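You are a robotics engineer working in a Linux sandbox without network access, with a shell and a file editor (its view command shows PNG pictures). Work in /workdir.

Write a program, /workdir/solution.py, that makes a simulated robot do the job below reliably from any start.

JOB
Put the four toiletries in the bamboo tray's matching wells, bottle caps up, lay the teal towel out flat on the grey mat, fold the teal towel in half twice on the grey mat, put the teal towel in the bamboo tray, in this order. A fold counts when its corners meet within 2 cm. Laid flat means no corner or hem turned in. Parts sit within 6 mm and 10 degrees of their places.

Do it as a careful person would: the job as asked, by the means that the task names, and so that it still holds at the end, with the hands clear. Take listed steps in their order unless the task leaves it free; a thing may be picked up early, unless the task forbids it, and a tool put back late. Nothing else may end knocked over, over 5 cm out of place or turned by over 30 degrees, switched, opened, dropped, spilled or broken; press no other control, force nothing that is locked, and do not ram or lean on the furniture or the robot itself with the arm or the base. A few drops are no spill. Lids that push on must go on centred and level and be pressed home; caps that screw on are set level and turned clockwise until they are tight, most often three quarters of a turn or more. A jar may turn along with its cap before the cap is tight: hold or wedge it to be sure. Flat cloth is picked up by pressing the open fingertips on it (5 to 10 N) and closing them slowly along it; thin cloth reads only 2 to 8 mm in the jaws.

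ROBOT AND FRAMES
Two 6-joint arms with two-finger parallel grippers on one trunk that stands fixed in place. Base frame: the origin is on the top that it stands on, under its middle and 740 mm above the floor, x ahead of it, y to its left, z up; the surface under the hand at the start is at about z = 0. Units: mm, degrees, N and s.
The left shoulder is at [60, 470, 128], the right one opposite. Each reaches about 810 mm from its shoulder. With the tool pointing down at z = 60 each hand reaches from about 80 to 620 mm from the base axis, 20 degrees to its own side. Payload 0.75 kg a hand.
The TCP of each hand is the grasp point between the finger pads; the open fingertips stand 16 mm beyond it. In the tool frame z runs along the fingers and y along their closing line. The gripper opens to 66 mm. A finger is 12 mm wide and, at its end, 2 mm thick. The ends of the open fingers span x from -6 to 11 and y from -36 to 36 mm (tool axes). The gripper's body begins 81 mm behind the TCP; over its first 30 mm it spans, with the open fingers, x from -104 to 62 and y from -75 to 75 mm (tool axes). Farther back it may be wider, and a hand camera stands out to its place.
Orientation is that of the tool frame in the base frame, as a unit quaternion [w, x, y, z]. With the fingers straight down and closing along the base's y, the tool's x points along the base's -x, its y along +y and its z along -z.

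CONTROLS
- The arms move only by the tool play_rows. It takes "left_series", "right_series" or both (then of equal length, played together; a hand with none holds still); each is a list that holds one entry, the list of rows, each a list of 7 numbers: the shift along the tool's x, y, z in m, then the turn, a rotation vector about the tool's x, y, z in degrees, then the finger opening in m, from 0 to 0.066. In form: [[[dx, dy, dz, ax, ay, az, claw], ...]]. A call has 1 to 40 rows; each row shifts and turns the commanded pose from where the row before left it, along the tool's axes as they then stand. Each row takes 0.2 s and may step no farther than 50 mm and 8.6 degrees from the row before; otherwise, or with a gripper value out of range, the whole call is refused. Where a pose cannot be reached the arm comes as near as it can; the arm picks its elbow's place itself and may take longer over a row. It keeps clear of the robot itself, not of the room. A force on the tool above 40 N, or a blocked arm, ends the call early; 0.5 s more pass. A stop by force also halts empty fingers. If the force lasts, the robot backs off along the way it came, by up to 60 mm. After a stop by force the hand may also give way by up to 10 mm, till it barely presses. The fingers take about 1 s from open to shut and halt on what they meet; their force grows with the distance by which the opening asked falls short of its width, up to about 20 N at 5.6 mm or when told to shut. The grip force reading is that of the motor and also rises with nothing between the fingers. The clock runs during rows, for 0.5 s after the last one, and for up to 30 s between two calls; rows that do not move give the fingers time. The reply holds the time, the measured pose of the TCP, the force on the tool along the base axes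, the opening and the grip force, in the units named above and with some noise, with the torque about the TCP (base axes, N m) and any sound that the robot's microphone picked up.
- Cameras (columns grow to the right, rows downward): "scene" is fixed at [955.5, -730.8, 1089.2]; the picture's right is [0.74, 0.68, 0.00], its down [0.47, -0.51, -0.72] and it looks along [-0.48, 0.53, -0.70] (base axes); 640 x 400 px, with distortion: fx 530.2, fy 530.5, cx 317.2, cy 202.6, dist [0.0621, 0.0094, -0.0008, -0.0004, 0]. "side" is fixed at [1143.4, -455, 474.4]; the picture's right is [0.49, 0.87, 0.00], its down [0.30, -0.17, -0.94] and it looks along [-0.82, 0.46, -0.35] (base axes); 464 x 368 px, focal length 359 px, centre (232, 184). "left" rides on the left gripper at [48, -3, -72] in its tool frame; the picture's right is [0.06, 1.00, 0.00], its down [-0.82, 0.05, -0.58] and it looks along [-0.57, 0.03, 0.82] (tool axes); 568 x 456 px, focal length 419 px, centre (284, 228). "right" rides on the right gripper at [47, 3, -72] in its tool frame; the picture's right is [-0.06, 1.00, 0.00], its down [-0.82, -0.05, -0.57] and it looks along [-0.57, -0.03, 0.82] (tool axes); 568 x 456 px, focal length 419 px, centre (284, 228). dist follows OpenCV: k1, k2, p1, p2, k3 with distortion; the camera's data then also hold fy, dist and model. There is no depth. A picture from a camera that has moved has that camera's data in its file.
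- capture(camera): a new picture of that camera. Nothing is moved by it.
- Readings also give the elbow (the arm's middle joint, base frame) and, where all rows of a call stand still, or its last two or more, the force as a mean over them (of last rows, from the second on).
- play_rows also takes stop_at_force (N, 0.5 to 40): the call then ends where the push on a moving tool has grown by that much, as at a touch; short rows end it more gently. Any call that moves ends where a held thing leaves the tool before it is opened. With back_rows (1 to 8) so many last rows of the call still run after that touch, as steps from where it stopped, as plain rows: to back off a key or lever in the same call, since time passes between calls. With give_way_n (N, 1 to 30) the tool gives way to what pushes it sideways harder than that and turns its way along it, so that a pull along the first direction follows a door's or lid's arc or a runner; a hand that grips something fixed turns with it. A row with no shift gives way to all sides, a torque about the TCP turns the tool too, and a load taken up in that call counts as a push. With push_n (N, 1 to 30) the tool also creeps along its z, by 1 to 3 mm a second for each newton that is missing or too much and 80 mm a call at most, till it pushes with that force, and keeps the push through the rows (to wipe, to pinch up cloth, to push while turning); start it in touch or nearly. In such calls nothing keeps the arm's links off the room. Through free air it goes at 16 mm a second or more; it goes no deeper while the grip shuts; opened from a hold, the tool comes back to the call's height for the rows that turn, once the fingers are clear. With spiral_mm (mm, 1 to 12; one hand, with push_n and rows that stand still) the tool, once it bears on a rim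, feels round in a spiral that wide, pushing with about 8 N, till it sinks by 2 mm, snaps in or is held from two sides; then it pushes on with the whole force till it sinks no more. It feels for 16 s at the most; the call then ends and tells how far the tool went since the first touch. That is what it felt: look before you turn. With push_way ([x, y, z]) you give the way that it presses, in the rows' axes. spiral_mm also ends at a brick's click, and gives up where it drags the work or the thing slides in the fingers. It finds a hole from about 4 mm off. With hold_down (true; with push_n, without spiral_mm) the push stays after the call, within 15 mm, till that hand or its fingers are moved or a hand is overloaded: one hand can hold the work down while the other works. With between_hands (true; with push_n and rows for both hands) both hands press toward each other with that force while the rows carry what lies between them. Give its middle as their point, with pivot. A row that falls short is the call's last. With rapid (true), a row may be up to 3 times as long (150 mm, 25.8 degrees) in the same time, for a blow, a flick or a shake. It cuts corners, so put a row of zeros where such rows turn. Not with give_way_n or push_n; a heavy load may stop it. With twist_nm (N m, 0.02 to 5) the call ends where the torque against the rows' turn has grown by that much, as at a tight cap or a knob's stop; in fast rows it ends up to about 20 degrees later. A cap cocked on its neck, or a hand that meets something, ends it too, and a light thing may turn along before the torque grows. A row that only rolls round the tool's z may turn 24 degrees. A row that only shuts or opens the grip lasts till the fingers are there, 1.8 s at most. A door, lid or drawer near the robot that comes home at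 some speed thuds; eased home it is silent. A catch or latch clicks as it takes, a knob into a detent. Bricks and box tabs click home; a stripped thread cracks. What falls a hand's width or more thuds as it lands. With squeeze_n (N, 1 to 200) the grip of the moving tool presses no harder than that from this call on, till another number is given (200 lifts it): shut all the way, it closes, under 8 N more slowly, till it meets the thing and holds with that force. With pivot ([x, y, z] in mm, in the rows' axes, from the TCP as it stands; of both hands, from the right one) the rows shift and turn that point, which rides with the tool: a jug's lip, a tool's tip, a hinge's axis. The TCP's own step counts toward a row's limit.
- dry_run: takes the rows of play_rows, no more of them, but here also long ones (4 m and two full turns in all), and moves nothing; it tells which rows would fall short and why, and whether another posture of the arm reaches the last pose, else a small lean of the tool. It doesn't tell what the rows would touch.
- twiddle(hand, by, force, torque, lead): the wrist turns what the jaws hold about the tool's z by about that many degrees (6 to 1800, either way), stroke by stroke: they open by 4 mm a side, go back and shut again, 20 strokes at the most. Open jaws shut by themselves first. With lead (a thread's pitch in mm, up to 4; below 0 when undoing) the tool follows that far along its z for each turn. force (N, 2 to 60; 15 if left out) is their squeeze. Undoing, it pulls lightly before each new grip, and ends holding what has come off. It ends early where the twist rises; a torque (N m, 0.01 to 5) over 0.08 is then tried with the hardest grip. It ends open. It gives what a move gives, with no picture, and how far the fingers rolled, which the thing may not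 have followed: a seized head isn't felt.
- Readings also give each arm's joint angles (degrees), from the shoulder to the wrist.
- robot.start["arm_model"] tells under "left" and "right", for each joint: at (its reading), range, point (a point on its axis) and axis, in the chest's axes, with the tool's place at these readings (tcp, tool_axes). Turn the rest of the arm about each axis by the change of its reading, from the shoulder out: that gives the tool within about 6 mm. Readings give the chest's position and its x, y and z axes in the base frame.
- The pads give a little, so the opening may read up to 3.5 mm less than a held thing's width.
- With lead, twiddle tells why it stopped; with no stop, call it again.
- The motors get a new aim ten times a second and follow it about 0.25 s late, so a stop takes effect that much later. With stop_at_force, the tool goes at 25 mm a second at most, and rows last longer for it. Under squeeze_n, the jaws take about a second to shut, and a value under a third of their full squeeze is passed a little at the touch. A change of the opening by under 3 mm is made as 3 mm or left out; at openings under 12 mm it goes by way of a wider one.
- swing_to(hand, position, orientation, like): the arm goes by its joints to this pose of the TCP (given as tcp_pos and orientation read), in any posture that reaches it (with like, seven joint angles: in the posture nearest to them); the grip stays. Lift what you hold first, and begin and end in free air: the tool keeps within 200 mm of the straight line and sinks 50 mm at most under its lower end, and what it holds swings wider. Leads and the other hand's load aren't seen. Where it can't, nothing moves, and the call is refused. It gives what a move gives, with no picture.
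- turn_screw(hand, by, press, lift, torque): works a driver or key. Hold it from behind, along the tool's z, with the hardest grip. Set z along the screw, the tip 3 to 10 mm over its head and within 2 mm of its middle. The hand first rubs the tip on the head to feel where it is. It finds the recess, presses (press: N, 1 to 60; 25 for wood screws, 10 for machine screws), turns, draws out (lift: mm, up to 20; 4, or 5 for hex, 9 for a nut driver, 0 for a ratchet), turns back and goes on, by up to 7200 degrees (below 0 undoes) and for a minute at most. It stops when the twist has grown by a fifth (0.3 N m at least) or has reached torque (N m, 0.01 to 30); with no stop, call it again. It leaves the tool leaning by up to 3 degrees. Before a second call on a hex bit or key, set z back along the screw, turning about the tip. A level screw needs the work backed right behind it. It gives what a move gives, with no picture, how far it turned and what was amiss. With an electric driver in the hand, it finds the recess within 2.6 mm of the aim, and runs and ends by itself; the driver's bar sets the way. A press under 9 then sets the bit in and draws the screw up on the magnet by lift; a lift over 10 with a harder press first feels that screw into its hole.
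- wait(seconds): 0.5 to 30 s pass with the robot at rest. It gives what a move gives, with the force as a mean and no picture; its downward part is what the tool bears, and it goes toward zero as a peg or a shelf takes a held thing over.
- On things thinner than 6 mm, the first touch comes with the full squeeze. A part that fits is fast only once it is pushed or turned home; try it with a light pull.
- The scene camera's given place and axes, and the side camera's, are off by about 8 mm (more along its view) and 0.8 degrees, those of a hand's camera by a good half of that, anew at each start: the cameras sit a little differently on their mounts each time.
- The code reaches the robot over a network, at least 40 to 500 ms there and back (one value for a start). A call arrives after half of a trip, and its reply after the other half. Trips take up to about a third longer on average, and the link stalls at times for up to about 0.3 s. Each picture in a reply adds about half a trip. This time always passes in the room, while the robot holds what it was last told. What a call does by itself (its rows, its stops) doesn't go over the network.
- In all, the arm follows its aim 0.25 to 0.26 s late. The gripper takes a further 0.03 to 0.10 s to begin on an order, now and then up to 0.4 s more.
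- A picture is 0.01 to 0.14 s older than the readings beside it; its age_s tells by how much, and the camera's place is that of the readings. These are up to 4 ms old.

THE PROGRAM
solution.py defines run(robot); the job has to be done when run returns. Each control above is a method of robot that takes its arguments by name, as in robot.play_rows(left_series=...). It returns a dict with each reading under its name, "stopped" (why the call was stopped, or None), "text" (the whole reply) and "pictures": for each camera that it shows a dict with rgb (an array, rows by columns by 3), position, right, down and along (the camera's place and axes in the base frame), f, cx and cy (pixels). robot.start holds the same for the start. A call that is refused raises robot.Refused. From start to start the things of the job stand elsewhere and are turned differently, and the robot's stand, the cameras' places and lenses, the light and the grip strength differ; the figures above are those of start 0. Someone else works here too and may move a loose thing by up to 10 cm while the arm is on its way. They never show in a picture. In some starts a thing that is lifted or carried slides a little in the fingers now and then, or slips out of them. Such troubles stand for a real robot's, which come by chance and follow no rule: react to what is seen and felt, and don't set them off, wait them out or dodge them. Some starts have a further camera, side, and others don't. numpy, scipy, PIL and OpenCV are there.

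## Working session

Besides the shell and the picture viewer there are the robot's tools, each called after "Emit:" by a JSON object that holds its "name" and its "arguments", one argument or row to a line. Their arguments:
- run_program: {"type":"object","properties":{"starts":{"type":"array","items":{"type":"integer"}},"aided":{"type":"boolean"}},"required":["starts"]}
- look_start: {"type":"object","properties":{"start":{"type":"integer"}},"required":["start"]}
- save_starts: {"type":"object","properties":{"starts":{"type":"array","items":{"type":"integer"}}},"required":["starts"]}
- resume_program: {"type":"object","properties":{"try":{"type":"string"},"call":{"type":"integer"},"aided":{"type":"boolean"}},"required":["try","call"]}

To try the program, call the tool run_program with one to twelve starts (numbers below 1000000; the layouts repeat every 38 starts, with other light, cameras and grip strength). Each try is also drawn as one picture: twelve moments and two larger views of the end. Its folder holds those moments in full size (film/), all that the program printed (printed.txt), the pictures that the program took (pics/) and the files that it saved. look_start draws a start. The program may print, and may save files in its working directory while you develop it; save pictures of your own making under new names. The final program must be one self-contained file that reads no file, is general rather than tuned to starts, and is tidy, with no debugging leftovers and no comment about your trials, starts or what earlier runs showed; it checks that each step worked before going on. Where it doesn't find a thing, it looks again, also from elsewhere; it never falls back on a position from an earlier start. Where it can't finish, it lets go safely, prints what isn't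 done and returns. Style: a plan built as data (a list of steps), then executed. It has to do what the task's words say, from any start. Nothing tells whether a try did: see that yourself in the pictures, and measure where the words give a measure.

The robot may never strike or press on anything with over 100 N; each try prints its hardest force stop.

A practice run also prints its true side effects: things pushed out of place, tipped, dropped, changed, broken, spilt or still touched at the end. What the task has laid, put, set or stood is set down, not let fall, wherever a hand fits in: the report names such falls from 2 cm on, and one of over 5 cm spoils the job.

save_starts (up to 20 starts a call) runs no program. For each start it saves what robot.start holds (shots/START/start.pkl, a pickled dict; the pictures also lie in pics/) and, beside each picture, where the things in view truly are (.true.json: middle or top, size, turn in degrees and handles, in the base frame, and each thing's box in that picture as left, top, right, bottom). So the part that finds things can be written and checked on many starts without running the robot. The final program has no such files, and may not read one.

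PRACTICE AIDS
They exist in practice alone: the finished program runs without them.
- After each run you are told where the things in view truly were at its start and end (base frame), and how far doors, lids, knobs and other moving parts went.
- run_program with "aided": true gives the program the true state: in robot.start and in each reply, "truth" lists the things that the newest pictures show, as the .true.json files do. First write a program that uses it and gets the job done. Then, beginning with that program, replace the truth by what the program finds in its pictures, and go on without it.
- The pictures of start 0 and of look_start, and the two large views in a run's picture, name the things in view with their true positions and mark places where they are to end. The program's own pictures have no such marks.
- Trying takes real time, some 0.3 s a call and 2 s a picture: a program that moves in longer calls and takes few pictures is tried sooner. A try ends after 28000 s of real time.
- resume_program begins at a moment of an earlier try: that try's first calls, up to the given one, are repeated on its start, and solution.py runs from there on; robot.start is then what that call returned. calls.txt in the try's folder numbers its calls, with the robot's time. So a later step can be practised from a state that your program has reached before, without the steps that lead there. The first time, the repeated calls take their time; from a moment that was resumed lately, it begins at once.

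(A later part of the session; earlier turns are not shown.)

```bash
cd /workdir; cat src/55_see_things.py; cat dev/off.py; cat dev/chk_find.py; cat dev/chk_things.py
```

```text
# ---------------------------------------------------------------- toiletries in pictures

@dataclass
class Contour:
    """A stretch of a thing's outline in one view: points in the thing's frame, the way out in the picture, the colour inside."""
    view: View
    points: np.ndarray
    normals: np.ndarray
    paint: np.ndarray
    hidden: np.ndarray

    def contrast(self, pixels, width):
        """How well edges at these pixels fit the thing, from 0 to 1, and whether they can be seen."""
        inner, outer = pixels - width * self.normals, pixels + width * self.normals
        step = length(self.view.at(self.view.tones, inner) - self.view.at(self.view.tones, outer))
        seen = self.view.inside(outer, 0) & ~self.view.at(self.hidden, pixels)
        return np.minimum(step / 0.3, 1) * self.view.at(self.paint, inner) * seen, seen

    def edges(self, frame, reach):
        """The sharpest edge across each point: the indices of the points that have one, and its pixels."""
        pixels = self.view.project(carry(frame, self.points))
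        steps = np.arange(-reach - 1.5, reach + 1.51, 0.5)
        lines = pixels + self.normals * steps[:, None, None]
        tones = np.stack([sample(self.view.tones[..., k], lines) for k in range(3)], axis=-1)
        slope = length(tones[4:] - tones[:-4])
        fitting = self.contrast(lines[3:-3], 2.5)[0] > 0.25
        peaks = slope[1:-1] * fitting * (slope[1:-1] >= np.maximum(slope[:-2], slope[2:]))
        best = np.argmax(np.minimum(peaks, 0.25) / (1 + (steps[3:-3, None] / reach) ** 2), axis=0)
        index = np.arange(len(pixels))
        before, peak, after = (slope[best + k, index] for k in range(3))
        offset = steps[best + 3] + 0.25 * (before - after) / np.minimum(before - 2 * peak + after, -1e-6)
        found = peaks[best, index] > 0.06
        return index[found], (pixels + self.normals * offset[:, None])[found]


def contours(kind, frame, view, others=(), count=60):
    """The outlines of a thing's parts in a view, leaving out what a part in front or another thing covers."""
    camera = view.pose
    if carry(inverse(camera), frame[:3, 3])[2] < 20:
        return []
    nearer = [thing for thing in others if length(thing.middle - camera[:3, 3]) < length(Thing(kind, frame).middle - camera[:3, 3])]
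    aside = np.abs(carry(view.arm.mount() @ inverse(camera) @ frame, kind.parts[-1][0])[:, 1]).max() > view.gap / 2 + 6
    hidden = view.fingers & aside | view.cover([carry(thing.pose, thing.outline()) for thing in nearer])
    sunk = abs(frame[2, 3] - kind.floor) < 3.5 and frame[2, 2] > 0.98
    result, front = [], None
    from_above = carry(inverse(frame), camera[:3, 3])[2] > kind.size[2] + 10
    for points, colours in kind.parts if from_above or kind.round else kind.parts[-1:]:
        pixels = view.project(carry(frame, points), camera).astype(np.float32)
        ring = cv2.convexHull(pixels, returnPoints=False)[:, 0]
        ring = np.r_[ring, ring[0]]
        sides = np.diff(pixels[ring], axis=0)
        run = np.r_[0, np.cumsum(length(sides))]
        marks = (np.arange(count) + 0.5) / count * run[-1]
        spots = np.column_stack([np.interp(marks, run, column) for column in points[ring].T])
        normals = unit(sides[np.searchsorted(run, marks) - 1, ::-1] * [1, -1])
        shown = np.array([front is None or cv2.pointPolygonTest(front, pixel.tolist(), True) < -3
                          for pixel in view.project(carry(frame, spots), camera)])
        if sunk:
            shown &= carry(frame, spots)[:, 2] > TRAY_RIM
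        result.append(Contour(view, spots[shown], normals[shown], np.any([view.paint[colour] for colour in colours], axis=0), hidden))
        front = pixels[ring]
    return result


def match(kind, frame, views, shifts, width, others=()):
    """For each shift of a thing, the share of its outline that the views bear out, less when little of it is in sight."""
    total, seen = np.zeros(len(shifts)), np.zeros(len(shifts))
    for view in views:
        for contour in contours(kind, frame, view, others):
            fit, sight = contour.contrast(view.project(carry(frame, contour.points) + shifts[:, None]), width)
            total, seen = total + fit.sum(axis=1), seen + sight.sum(axis=1)
    return total / np.maximum(seen, 20 + 20 * len(kind.parts))


def search(kind, frames, axes, reach, views, width, others=()):
    """The poses, each at its best shift along two axes by up to reach, with the best one first."""
    nearest = min(length(view.pose[:3, 3] - Thing(kind, frames[0]).middle) / view.focal[0] for view in views)
    steps = np.linspace(-reach, reach, 2 * int(reach / (1.1 * width * nearest)) + 3)
    shifts = np.stack(np.meshgrid(steps, steps), axis=-1).reshape(-1, 2) @ axes
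    scores = np.array([match(kind, frame, views, shifts, width, others) for frame in frames])
    return [shifted(frames[k], shifts[scores[k].argmax()]) for k in np.argsort(-scores.max(axis=1))]


def refine(kind, frame, axes, spread, views, others=(), reaches=(6, 3, 2)):
    """Fits a thing's pose to the edges in the views; spread tells how far it may shift and turn along the axes.

    Gives the pose and the share of its outline that is borne out.
    """
    pivot = pose(axes, Thing(kind, frame).middle)

    def placed(values):
        return pivot @ nudge(values) @ inverse(pivot) @ frame

    values = np.zeros(6)
    for reach in reaches:
        found = [(contour, *contour.edges(placed(values), reach)) for view in views for contour in contours(kind, placed(values), view, others)]

        def misfits(values):
            return np.concatenate([np.zeros(0)] + [
                np.sum((contour.view.project(carry(placed(values), contour.points[index])) - pixels) * contour.normals[index], axis=1)
                for contour, index, pixels in found])

        values = robust_fit(misfits, values, np.zeros(6), np.array(spread, float), max(0.7, reach / 4))
    return placed(values), match(kind, placed(values), views, np.zeros((1, 3)), 2.0, others)[0]


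def resting_poses(kind, place, fallen):
    """The ways in which a thing may stand at a place or, if it has fallen, lie or lean there."""
    if not fallen:
        return [pose(spin(2, np.radians(yaw)), place) for yaw in range(0, 1 if kind.round else 180, 10)]
    frames = []
    for axis, tilt in itertools.product(range(2 - kind.round), np.radians([18, 36, 54, 72, 90] + [105] * kind.round)):
        tipped = Thing(kind, pose(spin(axis, tilt), np.zeros(3))).resting(place[2])
        frames += [flat_pose(*place[:2], yaw) @ shifted(tipped.pose, -at_height(tipped.middle, 0)) for yaw in range(0, 360, 15)]
    return frames


def locate(kind, frames, reach, views, others=(), width=3.0):
    """A resting thing near one of some poses, and how well the views bear it out."""
    results = []
    for frame in search(kind, frames, np.eye(3)[:2], reach, views, width, others)[:1 + len(frames) // 40]:
        if frame[2, 2] > 0.999:
            spread = [10, 10, 0.7, 0.3, 0.3, 0.01 if kind.round else 10]
        else:
            spread = [10, 10, 6, 10, 10, 10] if len(views) > 1 else [10, 10, 2, 3, 3, 10]
        results.append(refine(kind, frame, np.eye(3), spread, views, others, (2 * width, width, 3, 2)))
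    frame, score = max(results, key=lambda pair: pair[1])
    if kind is CARTON and frame[2, 2] < 0.5:
        frame = max((frame, frame @ pose(spin(0, np.pi), UP * kind.size[2])), key=lambda option: band_seen(option, views))
    return Thing(kind, frame), score


def band_seen(frame, views):
    """How much red the views show round the top end of the carton."""
    band = carry(frame, [[x, y, CARTON.badge[1]] for x in (-10, 10) for y in (-12, 0, 12)])
    return sum(view.at(view.paint["red"], view.project(band)).sum() for view in views)


def badges(kind, view, fallen, known):
    """Places on the table where a view shows the colour of a kind of thing, other than on the known things."""
    colour, height = kind.badge[0], min(kind.size) if fallen else kind.badge[1]
    covered = view.cover([carry(thing.pose, thing.outline()) for thing in known])
    mask = cv2.morphologyEx((view.paint[colour] & ~view.fingers & ~covered).astype(np.uint8), cv2.MORPH_OPEN, np.ones((3, 3)))
    count, _, stats, centres = cv2.connectedComponentsWithStats(cv2.morphologyEx(mask, cv2.MORPH_CLOSE, np.ones((15, 15))))
    places = [view.ground(centres[k], height) for k in range(1, count)]
    return [at_height(place, 0) for place, area in zip(places, stats[1:, cv2.CC_STAT_AREA])
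            if 40 < area * (length(place - view.pose[:3, 3]) / view.focal[0]) ** 2 < 8000]


def white_posts(views, known):
    """Places where the views show something white and as tall as the carton standing: its band shows only from two sides."""
    step, votes = 5.0, 0
    for view in views:
        hidden = view.fingers | view.cover([carry(thing.pose, thing.outline()) for thing in known])
        bright = view.light > 0.9 * np.median(np.r_[view.light[view.yellow > 0.15], 100])
        foot, top = (view.top_view(np.where(hidden, np.nan, paint), *TABLE_AREA, step, z)
                     for paint, z in ((view.paint["white"], 8), (view.paint["white"] & bright, CARTON.size[2])))
        votes = votes + np.nan_to_num(np.minimum(foot, top) - 0.5)
    labels, count = ndimage.label(votes > 0.4)
    cells = [np.argwhere(labels == k + 1) for k in range(count)]
    return [at_height(TABLE_AREA[0] + step * group.mean(axis=0), 0) for group in cells if 300 < len(group) * step ** 2 < 2500]


def sight_tray(tray, views, things, spread, reaches):
    """Fits the tray's place, height and yaw to the edges of its wells; also gives the number of edge points that agree."""
    hidden = [view.fingers | view.cover([carry(thing.pose, points) for thing in things for points, _ in thing.kind.parts]) for view in views]
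    pivot = pose(np.eye(3), carry(tray, CARTON_WELL))

    def placed(values):
        return pivot @ pose(spin(2, np.radians(values[3])), values[:3]) @ inverse(pivot) @ tray

    values = np.zeros(4)
    for reach in reaches:
        found = [view.find_edges(CLOSE_TRAY_EDGES.moved(placed(values)), view.pose, reach, well_border, mask) for view, mask in zip(views, hidden)]

        def misfits(values):
            return np.concatenate([np.sum((view.project(carry(placed(values), CLOSE_TRAY_EDGES.points[index])) - pixels) * normals, axis=1)
                                   for view, (index, pixels, normals) in zip(views, found)])

        values = robust_fit(misfits, values, np.zeros(4), np.array(spread, float), max(0.7, reach / 5))
    return placed(values), int(np.sum(np.abs(misfits(values)) < 1.5))
import sys,pickle,json,glob;sys.path.insert(0,'/workdir/dev')
import sol
from sol import *
from montage import mont,save,label
np.set_printoptions(precision=2,suppress=True,linewidth=200)
class Fake:
    def __init__(s,st): s.start=st
def start(n):
    st=pickle.load(open(f'/workdir/shots/{n}/start.pkl','rb')); th=json.load(open(f'/workdir/shots/{n}/pics/000_scene.true.json'))['things']
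    return Rig(Fake(st)),st,th
def truth_of(th):
    m=[t for t in th if t['name']=='grey mat'][0]['top']; t=[t for t in th if 'tray' in t['name'] and 'centre' in t][0]['centre']
    return np.array(m),at_height(t,0)
def readlog(d):
    out=[]
    with open(d+'/log.pkl','rb') as f:
        while True:
            try: out.append(pickle.load(f))
            except EOFError: return out
KN={'boxed soap':'SOAP','toothpaste carton':'CARTON','little shampoo bottle':'BOTTLE'}
def views_of(run,first=0,cams=('left','right','scene')):
    """(call, View, truth, reply) for each capture; every View has its own rig."""
    L=readlog(run if '/' in run else '/workdir/runs/'+run); out=[]; st0=L[0][2]
    if not all(h in st0.get('pictures',{}) for h in HANDS):
        n0=run.split('start')[-1]; first_run=sorted(glob.glob(f'/workdir/runs/*_start{n0}/log.pkl'))
        st0=next(s for s in (pickle.load(open(f,'rb'))[2] for f in first_run) if all(h in s.get('pictures',{}) for h in HANDS))
    for i,(n,kw,d) in enumerate(L):
        if 'left_orientation' in d: last=d
        if n=='capture' and i>=first and kw['camera'] in cams:
            g=Rig(Fake(st0)); g.take(last)
            if 'state' in d:
                for h in HANDS: g.arms[h].errors=d['state']['errors'][h]
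                g.scene_error=d['state']['scene']
            out.append((i,View(g,kw['camera'],d['pictures'][kw['camera']]),d.get('truth'),d))
    return out
def things_of(truth):
    return [(Thing(getattr(sol,KN[t['name']]),flat_pose(*t['centre'][:2],t['yaw']+90)),t) for t in truth or [] if t['name'] in KN and 'centre' in t]
def load_corner(f):
    d=pickle.load(open(f,'rb')); vs=[]
    for cam,r,last in d['views']:
        g=Rig(Fake(d['start'])); g.take(last)
        for h in HANDS: g.arms[h].errors=r['state']['errors'][h]
        g.scene_error=r['state']['scene']; vs.append(View(g,cam,r['pictures'][cam]))
    d['views']=vs; return d
import sys,time; sys.path.insert(0,'/workdir/dev')
from chk_things import *
def offline(run,lo,hi,tray=None):
    c=pickle.load(open(f'/workdir/runs/{run}/cal.pkl','rb')); V=[v for v in views_of(run,lo,('left',)) if v[0]<=hi]; g=V[-1][1].rig
    sv=Survey.__new__(Survey); sv.tray_place=c['tray']; sv.mat_place=c['mat']; T=Toiletries(g,sv); vs=[v[1] for v in V]; t0=time.time()
    T.follow_tray(vs,0)
    for kind, well in ((kind, well) for kind in KINDS for well in kind.wells):
        thing, score = T.seated(kind, well, vs); print('seat',kind.name,round(score,2),end='; ')
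        T.things += [thing] * int(score > GOOD_MATCH and T.well_of(thing) is well)
    print()
    for fallen, kind in itertools.product((False, True), KINDS):
        T.things += T.recognise(kind, vs, fallen) if T.missing(kind) else []
    print('time',round(time.time()-t0,1),'truth',{(x['name'][:6],*x['centre'],x['tilt']) for v in V for x in v[2] if 'tilt' in x and 'tray' not in x['name']})
    t0=time.time()
    try: b=T.choose()
    except Failed as f: print(f)
    print('time',round(time.time()-t0,1))
    return T,vs
if __name__=='__main__':
    offline('023_start1',79,99); offline('023_start24',146,167); offline('023_start28',142,163)
import sys; sys.path.insert(0,'/workdir/dev')
from off import *
def draw(view,things,rgb=None,sc=1):
    im=np.clip(view.rgb*1.25,0,255).astype(np.uint8) if rgb is None else rgb
    im=cv2.resize(im,None,fx=sc,fy=sc,interpolation=cv2.INTER_CUBIC)
    for t in things:
        for c in contours(t.kind,t.pose,view):
            px=view.project(carry(t.pose,c.points)); f,s=c.contrast(px,2.0)
            for p,ff,ss in zip(px,f,s): cv2.circle(im,tuple(((p+0.5)*sc-0.5).round().astype(int).tolist()),1,(255,255,0) if ff>0.5 else (255,0,0) if ss else (0,0,255),-1)
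    return im
```

```bash
cd /workdir; cat src/40_survey.py; cat src/70_see_towel.py; cat src/10_head.py
```

```text
# ---------------------------------------------------------------- the mat, the tray and the arms' errors

MAT_SIZE = np.array([340.0, 470.0])
TRAY_HALF, TRAY_RIM, TRAY_FLOOR = 135.0, 24.0, 6.0
TOWEL_BAY, TOWEL_BAY_SIZE = np.array([0.0, 31.0, TRAY_RIM]), (258.0, 196.0)
BOTTLE_WELLS = [np.array([-102.5, -101.4, TRAY_RIM]), np.array([-45.2, -101.4, TRAY_RIM])]
CARTON_WELL = np.array([8.7, -101.3, TRAY_RIM])
SOAP_WELL = np.array([84.0, -101.5, TRAY_RIM])
MAT_EDGES = rectangle_edges([0, 0, 0], MAT_SIZE, 6)
TRAY_EDGES = (circle_edges(BOTTLE_WELLS[0], 17) + circle_edges(BOTTLE_WELLS[1], 17) + rectangle_edges(CARTON_WELL, (23, 43), 4)
              + rectangle_edges(SOAP_WELL, (67, 50), 5) + rectangle_edges(TOWEL_BAY, TOWEL_BAY_SIZE, 8))
CLOSE_TRAY_EDGES = (circle_edges(BOTTLE_WELLS[0], 17, 48) + circle_edges(BOTTLE_WELLS[1], 17, 48) + rectangle_edges(CARTON_WELL, (23, 43), 2)
                    + rectangle_edges(SOAP_WELL, (67, 50), 3) + rectangle_edges(TOWEL_BAY, TOWEL_BAY_SIZE, 5))
FINGER_EDGES = (straight_edge([0.5, 33, 16], [8, 33, 16], [0, 0, 1], 1.2) + straight_edge([-1.8, 33, 14], [-6.7, 33, -16], [-1, 0, 0], 3)
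                + straight_edge([0.5, -33, 16], [8, -33, 16], [0, 0, 1], 1.2) + straight_edge([-1.8, -33, 14], [-6.7, -33, -16], [-1, 0, 0], 3))
ARM_SPREAD = np.array([1.5, 1, 1, 3, 2, 2] + [3, 3, 3, 0.5, 0.5, 0.5] + [4, 4, 2, 0.3, 0.3, 0.3])
SCENE_SPREAD = np.array([8, 8, 12, 0.8, 0.8, 0.8])
WALL_BEYOND_TRAY = 285.0
TABLE_AREA = (100, -800), (800, 800)

# Where the hands look from: x and y from the mat's middle, height, yaw and lean.
HIGH_VIEWS = [{"left": (-120, 270, 280, -20, -15), "right": (-90, -170, 290, -45, -25)},
              {"left": (-60, 340, 220, 60, -25), "right": (-60, -60, 220, 80, 10)}]
LOW_VIEWS = [{"left": (30, 230, 150, 90, 10), "right": (50, -240, 140, 90, 10)},
             {"left": (-170, 220, 140, 45, 10), "right": (-170, -140, 140, 90, -35)},
             {"left": (-170, 340, 140, -45, -35), "right": (-170, 40, 130, 45, 10)},
             {"left": (-60, 230, 140, -45, -15), "right": (-170, -140, 130, 0, 10)},
             {"left": (-170, 140, 130, -90, 10), "right": (-60, -160, 130, -45, 10)}]
ASIDE = {"right": (-90, -300, 250, 0, 0)}


def mat_border(inner, outer):
    return (outer.yellow - inner.yellow > 0.22) & (inner.red > -0.3) & (inner.light > 0.3 * outer.light) & (outer.light > 1.2 * inner.light)


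def well_border(inner, outer):
    return (outer.yellow > 0.1) & (inner.yellow > 0.05) & (outer.light > 1.15 * inner.light)


def finger_border(inner, outer):
    return (inner.light < 60) & (outer.light > 1.6 * inner.light + 5)


def best_fit(view, measure, edges, z, yaws, width):
    """Place and yaw at which a measure rises the most from inside the edges to outside; also that mean rise."""
    step = 3.0
    top = view.top_view(measure, *TABLE_AREA, step, z)
    top = np.nan_to_num(top, nan=np.nanmedian(top)).astype(np.float32)
    half = int(length(edges.points[:, :2]).max() / step) + 5
    best = (-np.inf, None)
    for yaw in yaws:
        turned = edges.moved(flat_pose(0, 0, yaw))
        pattern = np.zeros((2 * half + 1, 2 * half + 1), np.float32)
        for sign in (-1, 1):
            cells = ((turned.points + sign * width * turned.outward)[:, :2] / step).round().astype(int) + half
            np.add.at(pattern, tuple(cells.T), sign / len(cells))
        score = cv2.filter2D(top, -1, pattern, borderType=cv2.BORDER_REPLICATE)
        cell = np.unravel_index(score.argmax(), score.shape)
        best = max(best, (score[cell], [*(TABLE_AREA[0] + step * np.array(cell)), yaw]), key=lambda pair: pair[0])
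    return np.array(best[1], float), best[0]


class Survey:
    """Finds the mat and the tray and, from their edges in all pictures together, the errors of arms and cameras."""

    def __init__(self, rig):
        self.rig, self.views = rig, []
        self.mat_place, self.tray_place = np.zeros((2, 3))

    def measure(self):
        """Looks at the mat and the tray from many sides, first from high up, and fits all errors to what is seen."""
        scene = self.rig.look("scene")
        self.views = [scene]
        self.mat_place = best_fit(scene, np.clip(scene.yellow, -0.15, 0.25), MAT_EDGES, 0, range(-20, 21, 2), 7)[0]
        self.adjust([8, 5, 3], with_tray=False)
        for views, reaches in ((HIGH_VIEWS, [60, 30, 15]), (LOW_VIEWS, [30, 15])):
            for places in views:
                self.go_to(places)
                self.views += [self.rig.look(hand) for hand in HANDS]
            self.adjust(reaches, with_tray=False)
            self.find_tray(scene)
            self.adjust([10, 5, 3, 3])
        self.rig.arms["left"].wall = self.tray_place[1] + WALL_BEYOND_TRAY
        self.go_to(ASIDE)

    def go_to(self, places):
        self.rig.move({hand: pose(pointing(yaw, lean), self.mat[:3, 3] + [x, y, z]) for hand, (x, y, z, yaw, lean) in places.items()}, rest=1)

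    def is_sound(self):
        """Whether each hand has seen the mat's edges, and the left one the tray's, just where the fit puts them."""
        counts = {("left", "mat"): 0, ("right", "mat"): 0, ("left", "tray"): 0}
        for view in self.views:
            for name, points, _, _ in self.matches(view, 2, True):
                if (view.camera, name) in counts:
                    counts[view.camera, name] += len(points)
        note("sound", counts)
        return min(counts.values()) > 60

    def find_tray(self, scene):
        wood = np.log(scene.light + 5) * (scene.yellow > 0.1)
        shade = np.where(wood > 0, wood - ndimage.gaussian_filter(wood, 6) / np.maximum(ndimage.gaussian_filter((wood > 0) * 1.0, 6), 0.01), 0)
        self.tray_place = best_fit(scene, np.clip(shade, -0.3, 0.3), TRAY_EDGES, TRAY_RIM, range(-180, 180, 3), 4)[0]

    @property
    def mat(self):
        return flat_pose(*self.mat_place)

    @property
    def tray(self):
        return flat_pose(*self.tray_place)

    def matches(self, view, reach, with_tray):
        """Edge points found in a view, as (frame's name, points in that frame, pixels, normals)."""
        camera, hidden = view.pose, view.fingers
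        found = []
        for name, edges, frame, test in [("mat", MAT_EDGES, self.mat, mat_border), ("tray", TRAY_EDGES, self.tray, well_border)][:1 + with_tray]:
            index, pixels, normals = view.find_edges(edges.moved(frame), camera, reach, test, hidden)
            found.append((name, edges.points[index], pixels, normals))
        if view.arm and view.gap > OPEN - 0.5:
            index, pixels, normals = view.find_edges(FINGER_EDGES, view.arm.mount(), 1.5 * reach, finger_border)
            found.append(("fingers", FINGER_EDGES.points[index], pixels, normals))
        return found

    def adjust(self, reaches, with_tray=True):
        """Matches edges and fits all errors in turn, seeking the edges ever nearer to where they are expected."""
        arms = self.rig.arms
        spread = np.r_[ARM_SPREAD, ARM_SPREAD, SCENE_SPREAD, np.full(6, 1e3)]
        for reach in reaches:
            matched = [(view, self.matches(view, reach if view.arm else min(reach, 3 if self.views[1:] else 8), with_tray)) for view in self.views]

            def misfits(values):
                errors = {"left": values[:18], "right": values[18:36], "scene": values[36:42]}
                frames = {"mat": flat_pose(*values[42:45]), "tray": flat_pose(*values[45:])}
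                result = []
                for view, found in matched:
                    camera = view.pose_with(errors[view.camera])
                    for name, points, pixels, normals in found:
                        if name == "fingers":
                            shown = view.project(points, view.arm.mount(errors[view.camera]))
                        else:
                            shown = view.project(carry(frames[name], points), camera)
                        result.append(np.sum((shown - pixels) * normals, axis=1))
                return np.concatenate(result)

            values = np.r_[arms["left"].errors, arms["right"].errors, self.rig.scene_error, self.mat_place, self.tray_place]
            middle = np.r_[np.zeros(42), values[42:]]
            values = robust_fit(misfits, values, middle, spread, max(0.6, reach / 5))
            arms["left"].errors, arms["right"].errors, self.rig.scene_error, self.mat_place, self.tray_place = np.split(values, [18, 36, 42, 45])


def robust_fit(misfits, values, middle, spread, scale):
    """Gauss-Newton fit that discounts misfits beyond scale and holds the values near their middle."""
    for _ in range(2):
        base = misfits(values)
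        slopes = np.column_stack([(misfits(values + 0.01 * axis) - base) / 0.01 for axis in np.eye(len(values))])
        step = np.zeros(len(values))
        for _ in range(8):
            weights = 1 / (1 + ((base + slopes @ step) / scale) ** 2) / (2 * scale) ** 2
            information = slopes.T @ (slopes * weights[:, None]) + np.diag(spread ** -2.0)
            step = -np.linalg.solve(information, slopes.T @ (weights * base) + (values - middle) / spread ** 2)
        values = values + step
    return values


# ---------------------------------------------------------------- the towel in pictures

TOWEL_SIZE = np.array([283.0, 418.0])
LAYER = 4.0
CELL = 2.0
TEAL = 0.28


@dataclass(eq=False)
class Corner:
    """A convex corner of an outline: where its two edges meet, their directions from there, and how far short the cloth ends."""
    point: np.ndarray
    edges: np.ndarray
    blunt: float

    @property
    def inward(self):
        return unit(self.edges.sum(axis=0))

    @property
    def angle(self):
        return np.degrees(np.arccos(np.clip(self.edges[0] @ self.edges[1], -1, 1)))

    @property
    def square(self):
        return 75 < self.angle < 107 and self.blunt < 8


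def tealness(view):
    return -view.red * (view.yellow < 0.1)


class Outline:
    """The outline of the towel on a level, as far as all of some views agree on it."""

    def __init__(self, views, z=LAYER / 2, things=()):
        layers, self.shades = [], {}
        for view in views:
            hidden = view.fingers | view.cover(view.limbs + [carry(thing.pose, thing.outline()) for thing in things])
            teal = tealness(view)
            layers.append(view.top_view(np.where(hidden & (teal < 0.45), np.nan, teal), *TABLE_AREA, CELL, z))
            if view.arm:
                self.shades[view] = np.where(hidden, np.nan, np.log(view.light + 10))
        teal = np.fmin.reduce(layers)
        nearest = ndimage.distance_transform_edt(np.isnan(teal), return_distances=False, return_indices=True)
        mask = cv2.morphologyEx((teal[tuple(nearest)] > TEAL).astype(np.uint8), cv2.MORPH_CLOSE, np.ones((3, 3)))
        ring = max(cv2.findContours(mask, cv2.RETR_EXTERNAL, cv2.CHAIN_APPROX_NONE)[0], key=cv2.contourArea, default=np.zeros((1, 1, 2), np.int32))
        self.open = cv2.contourArea(ring) * CELL ** 2 / TOWEL_SIZE.prod()  # its area, as a share of the towel's
        if self.open < 0.035:
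            raise Failed("the towel is not in sight")
        cells = ndimage.gaussian_filter1d(ring[:, 0, ::-1].astype(float), 0.8, axis=0, mode="wrap")
        run = np.r_[0, np.cumsum(length(np.roll(cells, -1, axis=0) - cells))]
        cells = np.column_stack([np.interp(np.arange(0, run[-1]), run[:-1], column, period=run[-1]) for column in cells.T])
        self.points = np.column_stack([TABLE_AREA[0] + CELL * cells, np.zeros(len(cells))])
        self.seen = sample(ndimage.binary_dilation(np.isnan(teal)) * 1.0, cells[:, ::-1]) < 0.5
        moments = cv2.moments(self.points[:, :2].astype(np.float32))
        self.middle = np.array([moments["m10"], moments["m01"], 0]) / moments["m00"]

    def depth(self, point):
        """How far inside the outline a point lies."""
        return cv2.pointPolygonTest(self.points[:, :2].astype(np.float32), (float(point[0]), float(point[1])), True)

    def corner_at(self, index, reach):
        """The corner that the outline makes within a reach to either side of one of its points."""
        sides = [self.points.take(index + way * np.arange(4, int(reach / CELL)), axis=0, mode="wrap") for way in (-1, 1)]
        edges = np.array([unit(np.polyfit(np.arange(len(side)), side, 1)[0]) for side in sides])
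        middles = [side.mean(axis=0) for side in sides]
        point = middles[0] + edges[0] * np.linalg.lstsq((edges * [[1], [-1]]).T, middles[1] - middles[0], rcond=0.05)[0][0]
        blunt = max(0.0, -self.depth(point))
        return Corner(point if blunt < 6 else self.points[index], edges, blunt)

    def corners(self, reach=45.0, widest=130.0):
        """All corners that were in sight, the sharpest first."""
        span = int(0.6 * reach / CELL)
        before, after = (unit(np.roll(self.points, way * span, axis=0) - self.points) for way in (1, -1))
        angles = np.degrees(np.arctan2(np.cross(after, before)[:, 2], np.sum(before * after, axis=1))) % 360
        peaks = np.flatnonzero((angles == ndimage.minimum_filter1d(angles, 2 * span + 1, mode="wrap")) & (angles < widest) & self.seen)
        return sorted((self.corner_at(index, reach) for index in peaks), key=lambda corner: corner.angle)

    def corner_near(self, point):
        """The square corner that lies nearest to a point; the point itself if none shows there."""
        near = [corner.point for corner in self.corners(30) if corner.square and length((corner.point - point)[:2]) < 35]
        return min(near, key=lambda found: length(found - point), default=point)

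    def farthest(self, way):
        return self.points[np.argmax(self.points @ way)]

    def setback(self, corner, z):
        """How far short of a corner the uppermost layer ends: at the innermost place from which two shadowed edges start."""
        steps = np.arange(-20.0, 66.0)
        grid = corner.point + steps[:, None, None] * corner.edges[0] + steps[None, :, None] * corner.edges[1] + UP * z
        view = max(self.shades, key=lambda view: np.sum(view.inside(view.project(grid)) & ~view.at(view.fingers, view.project(grid))))
        patch = np.nan_to_num(sample(np.log(np.maximum(view.rgb[..., 1] - view.rgb[..., 0], 0) + 20), view.project(grid)))
        edges = []
        for axis in (0, 1):
            rise = ndimage.maximum_filter1d(np.clip(np.roll(patch, -2, axis) - np.roll(patch, 2, axis), 0, 0.2), 3, axis)
            edges.append(np.roll(ndimage.uniform_filter1d(rise, 18, 1 - axis), -11, 1 - axis)[4:60, 4:60])
        strength = np.minimum(*edges)
        peaks = np.argwhere((strength == ndimage.maximum_filter(strength, 5)) & (strength >= min(0.11, strength.max())))
        return length((grid[4:, 4:][tuple(max(peaks, key=sum))] - corner.point)[:2])

    def hem(self, corner, way, distance):
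        """The point of the outline at a distance from a corner, along the edge that runs most nearly some way, and the direction into the cloth."""
        edge = max(corner.edges, key=lambda edge: edge @ way)
        return self.points[np.argmin(length(self.points - corner.point - distance * edge))], unit(corner.inward - corner.inward @ edge * edge)

    def quad(self):
        """The near right, far right, far left and near left corner, if it is four-sided; also how far it strays from their sides."""
        box = cv2.boxPoints(cv2.minAreaRect(self.points[:, :2].astype(np.float32)))
        box = sorted(box, key=lambda point: heading(point - box.mean(axis=0)))
        corners = [self.corner_at(np.argmin(length(self.points[:, :2] - point)), 60) for point in box]
        polygon = np.float32([corner.point[:2] for corner in corners])
        return corners, max(abs(cv2.pointPolygonTest(polygon, point[:2].tolist(), True)) for point in self.points[self.seen])

    def is_oblong(self, depth, width, stray, skew):
        """Whether it has four square corners and straight sides, with lengths along x and along y within these ranges."""
        corners, strays = self.quad()
        sides = [length(corners[k].point - corners[k - 1].point) for k in range(4)]
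        note("oblong?", np.array(sides), strays, [round(corner.angle) for corner in corners], np.array([corner.blunt for corner in corners]), self.open) if strays < 30 else 0
        return (strays < stray and all(abs(corner.angle - 91) < skew and corner.blunt < skew / 2 for corner in corners)
                and all(low < side < high for side, (low, high) in zip(sides, (width, depth, width, depth))))

    def lies_within(self, frame, size):
        return np.all(np.abs(carry(inverse(frame), self.points)[:, :2]) < np.divide(size, 2))

    def edge_share(self, a, b):
        """Along how much of the way between two points an edge shows: the outline, or the shadow that a layer casts on the next."""
        ahead, aside = np.meshgrid(np.arange(25, length(b - a) - 25, 3.0), np.arange(-36, 36.5, 1.0), indexing="ij")
        strip = a + ahead[..., None] * unit(b - a) + aside[..., None] * np.cross(UP, unit(b - a))
        strength = np.exp(-(KDTree(self.points).query(strip)[0] / 4) ** 2)
        for view, shade in self.shades.items():
            pixels = view.project(strip + UP * 2 * LAYER)
            band = np.where(view.inside(pixels), sample(shade, pixels), np.nan)
            dip = np.minimum(np.roll(band, 5, axis=1), np.roll(band, -5, axis=1)) - band
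            strength = np.fmax(strength, np.clip(dip / 0.08, 0, 1))
        best = np.where(np.abs(aside[0]) < 14, 0.0, -np.inf)
        for row in strength:
            best = ndimage.maximum_filter1d(best, 3) + row
        return best[np.abs(aside[0]) < 14].max() / len(strength)
"""Packs a bamboo tray: four toiletries go into their wells, then a towel is laid flat, folded twice and put in.

Lengths are in mm. Angles given as plain numbers are in degrees; joint vectors are in radians.
Poses are 4 x 4 matrices in the base frame unless their name says otherwise.
"""
import itertools
from dataclasses import dataclass, replace
from functools import cached_property
from typing import Callable

import cv2
import numpy as np
from scipy import ndimage
from scipy.spatial import KDTree
from scipy.spatial.distance import cdist
from scipy.spatial.transform import Rotation

HANDS = ("left", "right")
UP = np.array([0.0, 0.0, 1.0])


class Failed(Exception):
    """A step could not be done."""


# ---------------------------------------------------------------- geometry

def spin(axis, angle):
    """Rotation by an angle in radians about axis 0, 1 or 2."""
    c, s = np.cos(angle), np.sin(angle)
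    i, j = (axis + 1) % 3, (axis + 2) % 3
    matrix = np.eye(3)
    matrix[i, i], matrix[i, j], matrix[j, i], matrix[j, j] = c, -s, s, c
    return matrix


def turn(degrees):
    """Rotation matrix of a rotation vector."""
    return cv2.Rodrigues(np.radians(np.asarray(degrees, float)))[0]


def turn_of(matrix):
    """Rotation vector of a rotation matrix."""
    return np.degrees(Rotation.from_matrix(matrix).as_rotvec())


def pose(rotation, position):
    matrix = np.eye(4)
    matrix[:3, :3], matrix[:3, 3] = rotation, position
    return matrix


def inverse(frame):
    return pose(frame[:3, :3].T, -frame[:3, :3].T @ frame[:3, 3])


def nudge(six):
    """Pose of a shift and a rotation vector."""
    return pose(turn(six[3:6]), six[:3])


def flat_pose(x, y, yaw):
    return pose(spin(2, np.radians(yaw)), [x, y, 0.0])


def shifted(frame, by):
    return pose(frame[:3, :3], frame[:3, 3] + by)


def carry(frame, points):
    """Points given in a frame, in that frame's parent."""
    return np.asarray(points, float) @ frame[:3, :3].T + frame[:3, 3]


def length(vector):
    return np.linalg.norm(vector, axis=-1)


def unit(vector):
    return vector / np.maximum(length(vector), 1e-9)[..., None]


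def heading(vector):
    return np.degrees(np.arctan2(vector[1], vector[0]))


def along(degrees):
    """Level unit vector with this heading."""
    return np.array([np.cos(np.radians(degrees)), np.sin(np.radians(degrees)), 0.0])


def wrapped(degrees, period=360.0):
    return (degrees + period / 2) % period - period / 2


def at_height(point, z):
    return np.array([point[0], point[1], z], float)


def pointing(yaw=0.0, lean=0.0, toward=None):
    """Tool rotation: fingers down and turned by yaw, then leant so that they point toward a heading."""
    axis = along((yaw if toward is None else toward) - 90.0)
    return turn(lean * axis) @ spin(2, np.radians(yaw)) @ np.diag([-1.0, 1.0, -1.0])
```

```bash
cd /workdir; ls runs/044_start1009 runs/044_start1009/pics | head -60; cat runs/044_start1009/printed.txt | head -60; ls shots | tr '\n' ' '; grep -n "\.yellow\|\.red\b\|\.light\|\.paint\|\.rgb\|tones" src/*.py | grep -v "^src/30_view\|^src/55_see"
```

```text
runs/044_start1009:
calls.txt
dbg.txt
film
film.png
log.pkl
pics
printed.txt
solution.py

runs/044_start1009/pics:
000_left.json
000_left.png
000_right.json
000_right.png
000_scene.json
000_scene.png
000_side.json
000_side.png
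001_scene.json
001_scene.png
003_left.json
003_left.png
004_right.json
004_right.png
007_left.json
007_left.png
008_right.json
008_right.png
010_left.json
010_left.png
011_right.json
011_right.png
014_left.json
014_left.png
015_right.json
015_right.png
017_left.json
017_left.png
019_right.json
019_right.png
021_left.json
021_left.png
022_right.json
022_right.png
025_left.json
025_left.png
026_right.json
026_right.png
030_left.json
030_left.png
032_left.json
032_left.png
034_left.json
034_left.png
037_left.json
037_left.png
039_left.json
039_left.png
042_left.json
0 1 10 11 12 13 14 15 16 17 18 19 2 20 21 22 23 24 25 26 27 28 29 3 30 31 32 33 34 35 36 37 4 5 6 7 8 9 src/40_survey.py:34:    return (outer.yellow - inner.yellow > 0.22) & (inner.red > -0.3) & (inner.light > 0.3 * outer.light) & (outer.light > 1.2 * inner.light)
src/40_survey.py:38:    return (outer.yellow > 0.1) & (inner.yellow > 0.05) & (outer.light > 1.15 * inner.light)
src/40_survey.py:42:    return (inner.light < 60) & (outer.light > 1.6 * inner.light + 5)
src/40_survey.py:75:        self.mat_place = best_fit(scene, np.clip(scene.yellow, -0.15, 0.25), MAT_EDGES, 0, range(-20, 21, 2), 7)[0]
src/40_survey.py:101:        wood = np.log(scene.light + 5) * (scene.yellow > 0.1)
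src/60_toiletries.py:145:        coloured = max(np.mean(view.at(view.paint[colour], view.project(ring)) & view.inside(view.project(ring))) for view in views)
src/70_see_towel.py:32:    return -view.red * (view.yellow < 0.1)
src/70_see_towel.py:45:                self.shades[view] = np.where(hidden, np.nan, np.log(view.light + 10))
src/70_see_towel.py:95:        patch = np.nan_to_num(sample(np.log(np.maximum(view.rgb[..., 1] - view.rgb[..., 0], 0) + 20), view.project(grid)))
```

```bash
cd /workdir; cat runs/042_start1040/pics/003_left.json; ls runs/042_start1040; ls runs | tr '\n' ' '; cat shots/3/pics/000_scene.true.json | head -c 1800; cat runs/044_start1009/dbg.txt | head -40
```

```text
{"position": [228.3, 240.1, 366.2], "right": [0.2878, 0.9577, 0.0008], "down": [0.8935, -0.2688, 0.3598], "along": [0.3448, -0.1028, -0.933], "f": 418.7, "cx": 284.0, "cy": 228.0, "age_s": 0.102}calls.txt
film
film.png
pics
printed.txt
solution.py
003_start0 004_start0 004_start4 004_start7 005_start1 005_start5 005_start8 006_start0 007_start0 008_start0 009_start0 010_start0 011_start0 012_start0 013_start0 014_start0 015_start0 016_start0 017_start0 018_start0 019_start0 020_start0 021_start0 022_start0 022_start12 022_start24 022_start28 022_start33 022_start5 022_start7 022_start8 023_start1 023_start12 023_start16 023_start19 023_start24 023_start25 023_start28 023_start33 023_start34 023_start5 023_start7 023_start8 024_start1 024_start24 024_start25 024_start28 024_start40 024_start41 024_start42 024_start44 024_start47 024_start48 024_start49 024_start51 025_start1 025_start24 025_start28 025_start40 025_start47 025_start49 026_start10 026_start11 026_start13 026_start14 026_start2 026_start24 026_start28 026_start3 026_start47 026_start49 026_start6 026_start9 027_start10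 027_start11 027_start13 027_start14 027_start15 027_start17 027_start2 027_start24 027_start28 027_start3 027_start6 027_start9 028_start10 028_start11 028_start13 028_start14 028_start15 028_start17 028_start2 028_start24 028_start28 028_start3 028_start6 028_start9 029_start10 029_start11 029_start13 029_start14 029_start15 029_start17 029_start2 029_start24 029_start28 029_start3 029_start6 029_start9 030_start6 031_start17 032_start17 033_start1 033_start13 033_start15 033_start17 033_start2 033_start24 033_start25 033_start33 033_start40 033_start44 033_start47 033_start6 034_start10 034_start11 034_start14 034_start17 034_start19 034_start20 034_start21 034_start26 034_start28 034_start3 034_start30 034_start9 035_start50 035_start51 035_start52 035_start53 035_start54 035_start55 035_start56 035_start57 035_start58 035_start59 035_start60 035_start61 036_start30 037_start30 038_start30 039_start62 039_start63 039_start64 039_start65 039_start66 039_start67 039_start68 039_start69 039_start70 039_start71 039_start72 039_start73 040_start30 041_start1026 041_start1027 041_start1028 041_start1029 041_start1030 041_start1031 041_start1032 041_start1033 041_start1034 041_start1035 041_start1036 041_start1037 042_start1038 042_start1039 042_start1040 042_start1041 042_start1042 042_start1043 042_start1044 042_start1045 042_start1046 042_start1047 042_start1048 042_start1049 043_start1002 043_start1003 043_start1005 043_start1008 044_start1001 044_start1006 044_start1009 {"time_s": 0.0, "things": [{"name": "boxed soap", "centre": [536.0, 225.0, 11.0], "size": [46.0, 62.0, 22.0], "yaw": 174.0, "tilt": 0, "foot_top_z": [0.0, 22.0], "box": [358, 289, 386, 313]}, {"name": "toothpaste carton", "centre": [516.0, 326.0, 38.0], "size": [40.0, 20.0, 75.0], "yaw": -106.0, "tilt":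 0, "foot_top_z": [0.0, 75.0], "box": [405, 274, 430, 301]}, {"name": "little shampoo bottle", "centre": [484.0, 562.0, 39.0], "size": [30.0, 30.0, 78.0], "yaw": -95.0, "tilt": 0, "foot_top_z": [0.0, 78.0], "box": [506, 262, 529, 288]}, {"name": "little shampoo bottle", "centre": [523.0, 493.0, 39.0], "size": [30.0, 30.0, 78.0], "yaw": -88.0, "tilt": 0, "foot_top_z": [0.0, 78.0], "box": [481, 278, 503, 303]}, {"name": "teal towel", "centre": [416.0, -374.0, 20.0], "corners": [[401.0, -471.0, 7.0], [560.0, -387.0, 3.0], [398.0, -223.0, 3.0], [303.0, -348.0, 16.0]], "top_z": 68.0, "own_corners": [[431.0, -411.0, 2.0], [329.0, -455.0, 19.0], [398.0, -223.0, 3.0], [560.0, -387.0, 3.0]], "lies_open": 0.34, "box": [78, 218, 188, 316]}, {"name": "grey mat", "top": [385.0, -30.0, 0.0], "size": [470.0, 340.0], "yaw": 90.0}, {"name": "bamboo tray", "top": [338.0, 391.0, 6.0], "size": [196.0, 258.0], "yaw": 90.0}, {"name": "bamboo tray", "centre": [338.0, 360.0, 12.0], "size": [270.0, 270.0, 24.0], "yaw": 90.0, "tilt": 0, "foot_top_z": [0.0, 24.0], "box": [361, 186, 485, 279]}]}[33 46s] follow [-0.   0.1] 269
[33 46s]   cand shampoo False [596.2 509.5  38.9] 1.0 0.58
[33 46s]   cand shampoo False [504.2 561.3  39.1] 1.0 0.5
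[33 46s]   cand shampoo False [503.1 516.3  38.9] 1.0 0.21
[33 46s]   cand soap False [601.1 230.1  11.3] 1.0 0.29
[33 46s]   cand toothpaste False [434.9 259.4  43.4] 1.0 0.6
[33 46s]   cand toothpaste False [567.4 313.9  37.6] 1.0 0.58
[33 46s]   cand toothpaste False [570.  225.8  37.1] 1.0 0.42
[33 46s]   cand toothpaste False [419.  259.4  61.5] 1.0 0.38
[45 71s] follow [-0.5 -0.4] 701
[45 71s]   cand shampoo False [595.5 509.8  39.2] 1.0 0.62
[45 71s]   cand shampoo False [503.5 560.4  40.1] 1.0 0.48
[45 71s]   cand shampoo False [592.2 505.8  39. ] 1.0 0.47
[45 71s]   cand shampoo False [502.6 515.3  39.1] 1.0 0.17
[45 71s]   cand soap False [601.1 229.8  11.4] 1.0 0.33
[45 71s]   cand soap False [583.2 240.6  11.5] 1.0 0.15
[45 71s]   cand soap False [589.8 231.4  11.6] 1.0 0.13
[45 71s]   cand toothpaste False [567.5 313.8  37.6] 1.0 0.58
[45 71s]   cand toothpaste False [490.1 336.9  62.6] 1.0 0.27
[45 71s]   cand toothpaste False [472.5 364.1  43.7] 1.0 0.24
[45 71s]   cand shampoo True [615.7 521.3  17.5] 0.07 0.48
[45 71s]   cand shampoo True [524.7 574.   14.4] -0.09 0.37
[45 71s]   cand soap True [602.  227.2  12.9] 0.94 0.34
[45 71s]   cand toothpaste True [577.5 330.1  19.7] -0.09 0.48
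[45 71s] Traceback (most recent call last):
  File "solution.py", line 2206, in run
    plan=make_plan(g); T=plan[1].act.__self__; sv=T.survey; sv.measure(); T.find()
                                                                          ~~~~~~^^
  File "solution.py", line 1120, in find
    raise Failed("not found: " + ", ".join(kind.name for kind in KINDS if self.missing(kind)))
<run_path>.Failed: not found: shampoo, soap, toothpaste
```

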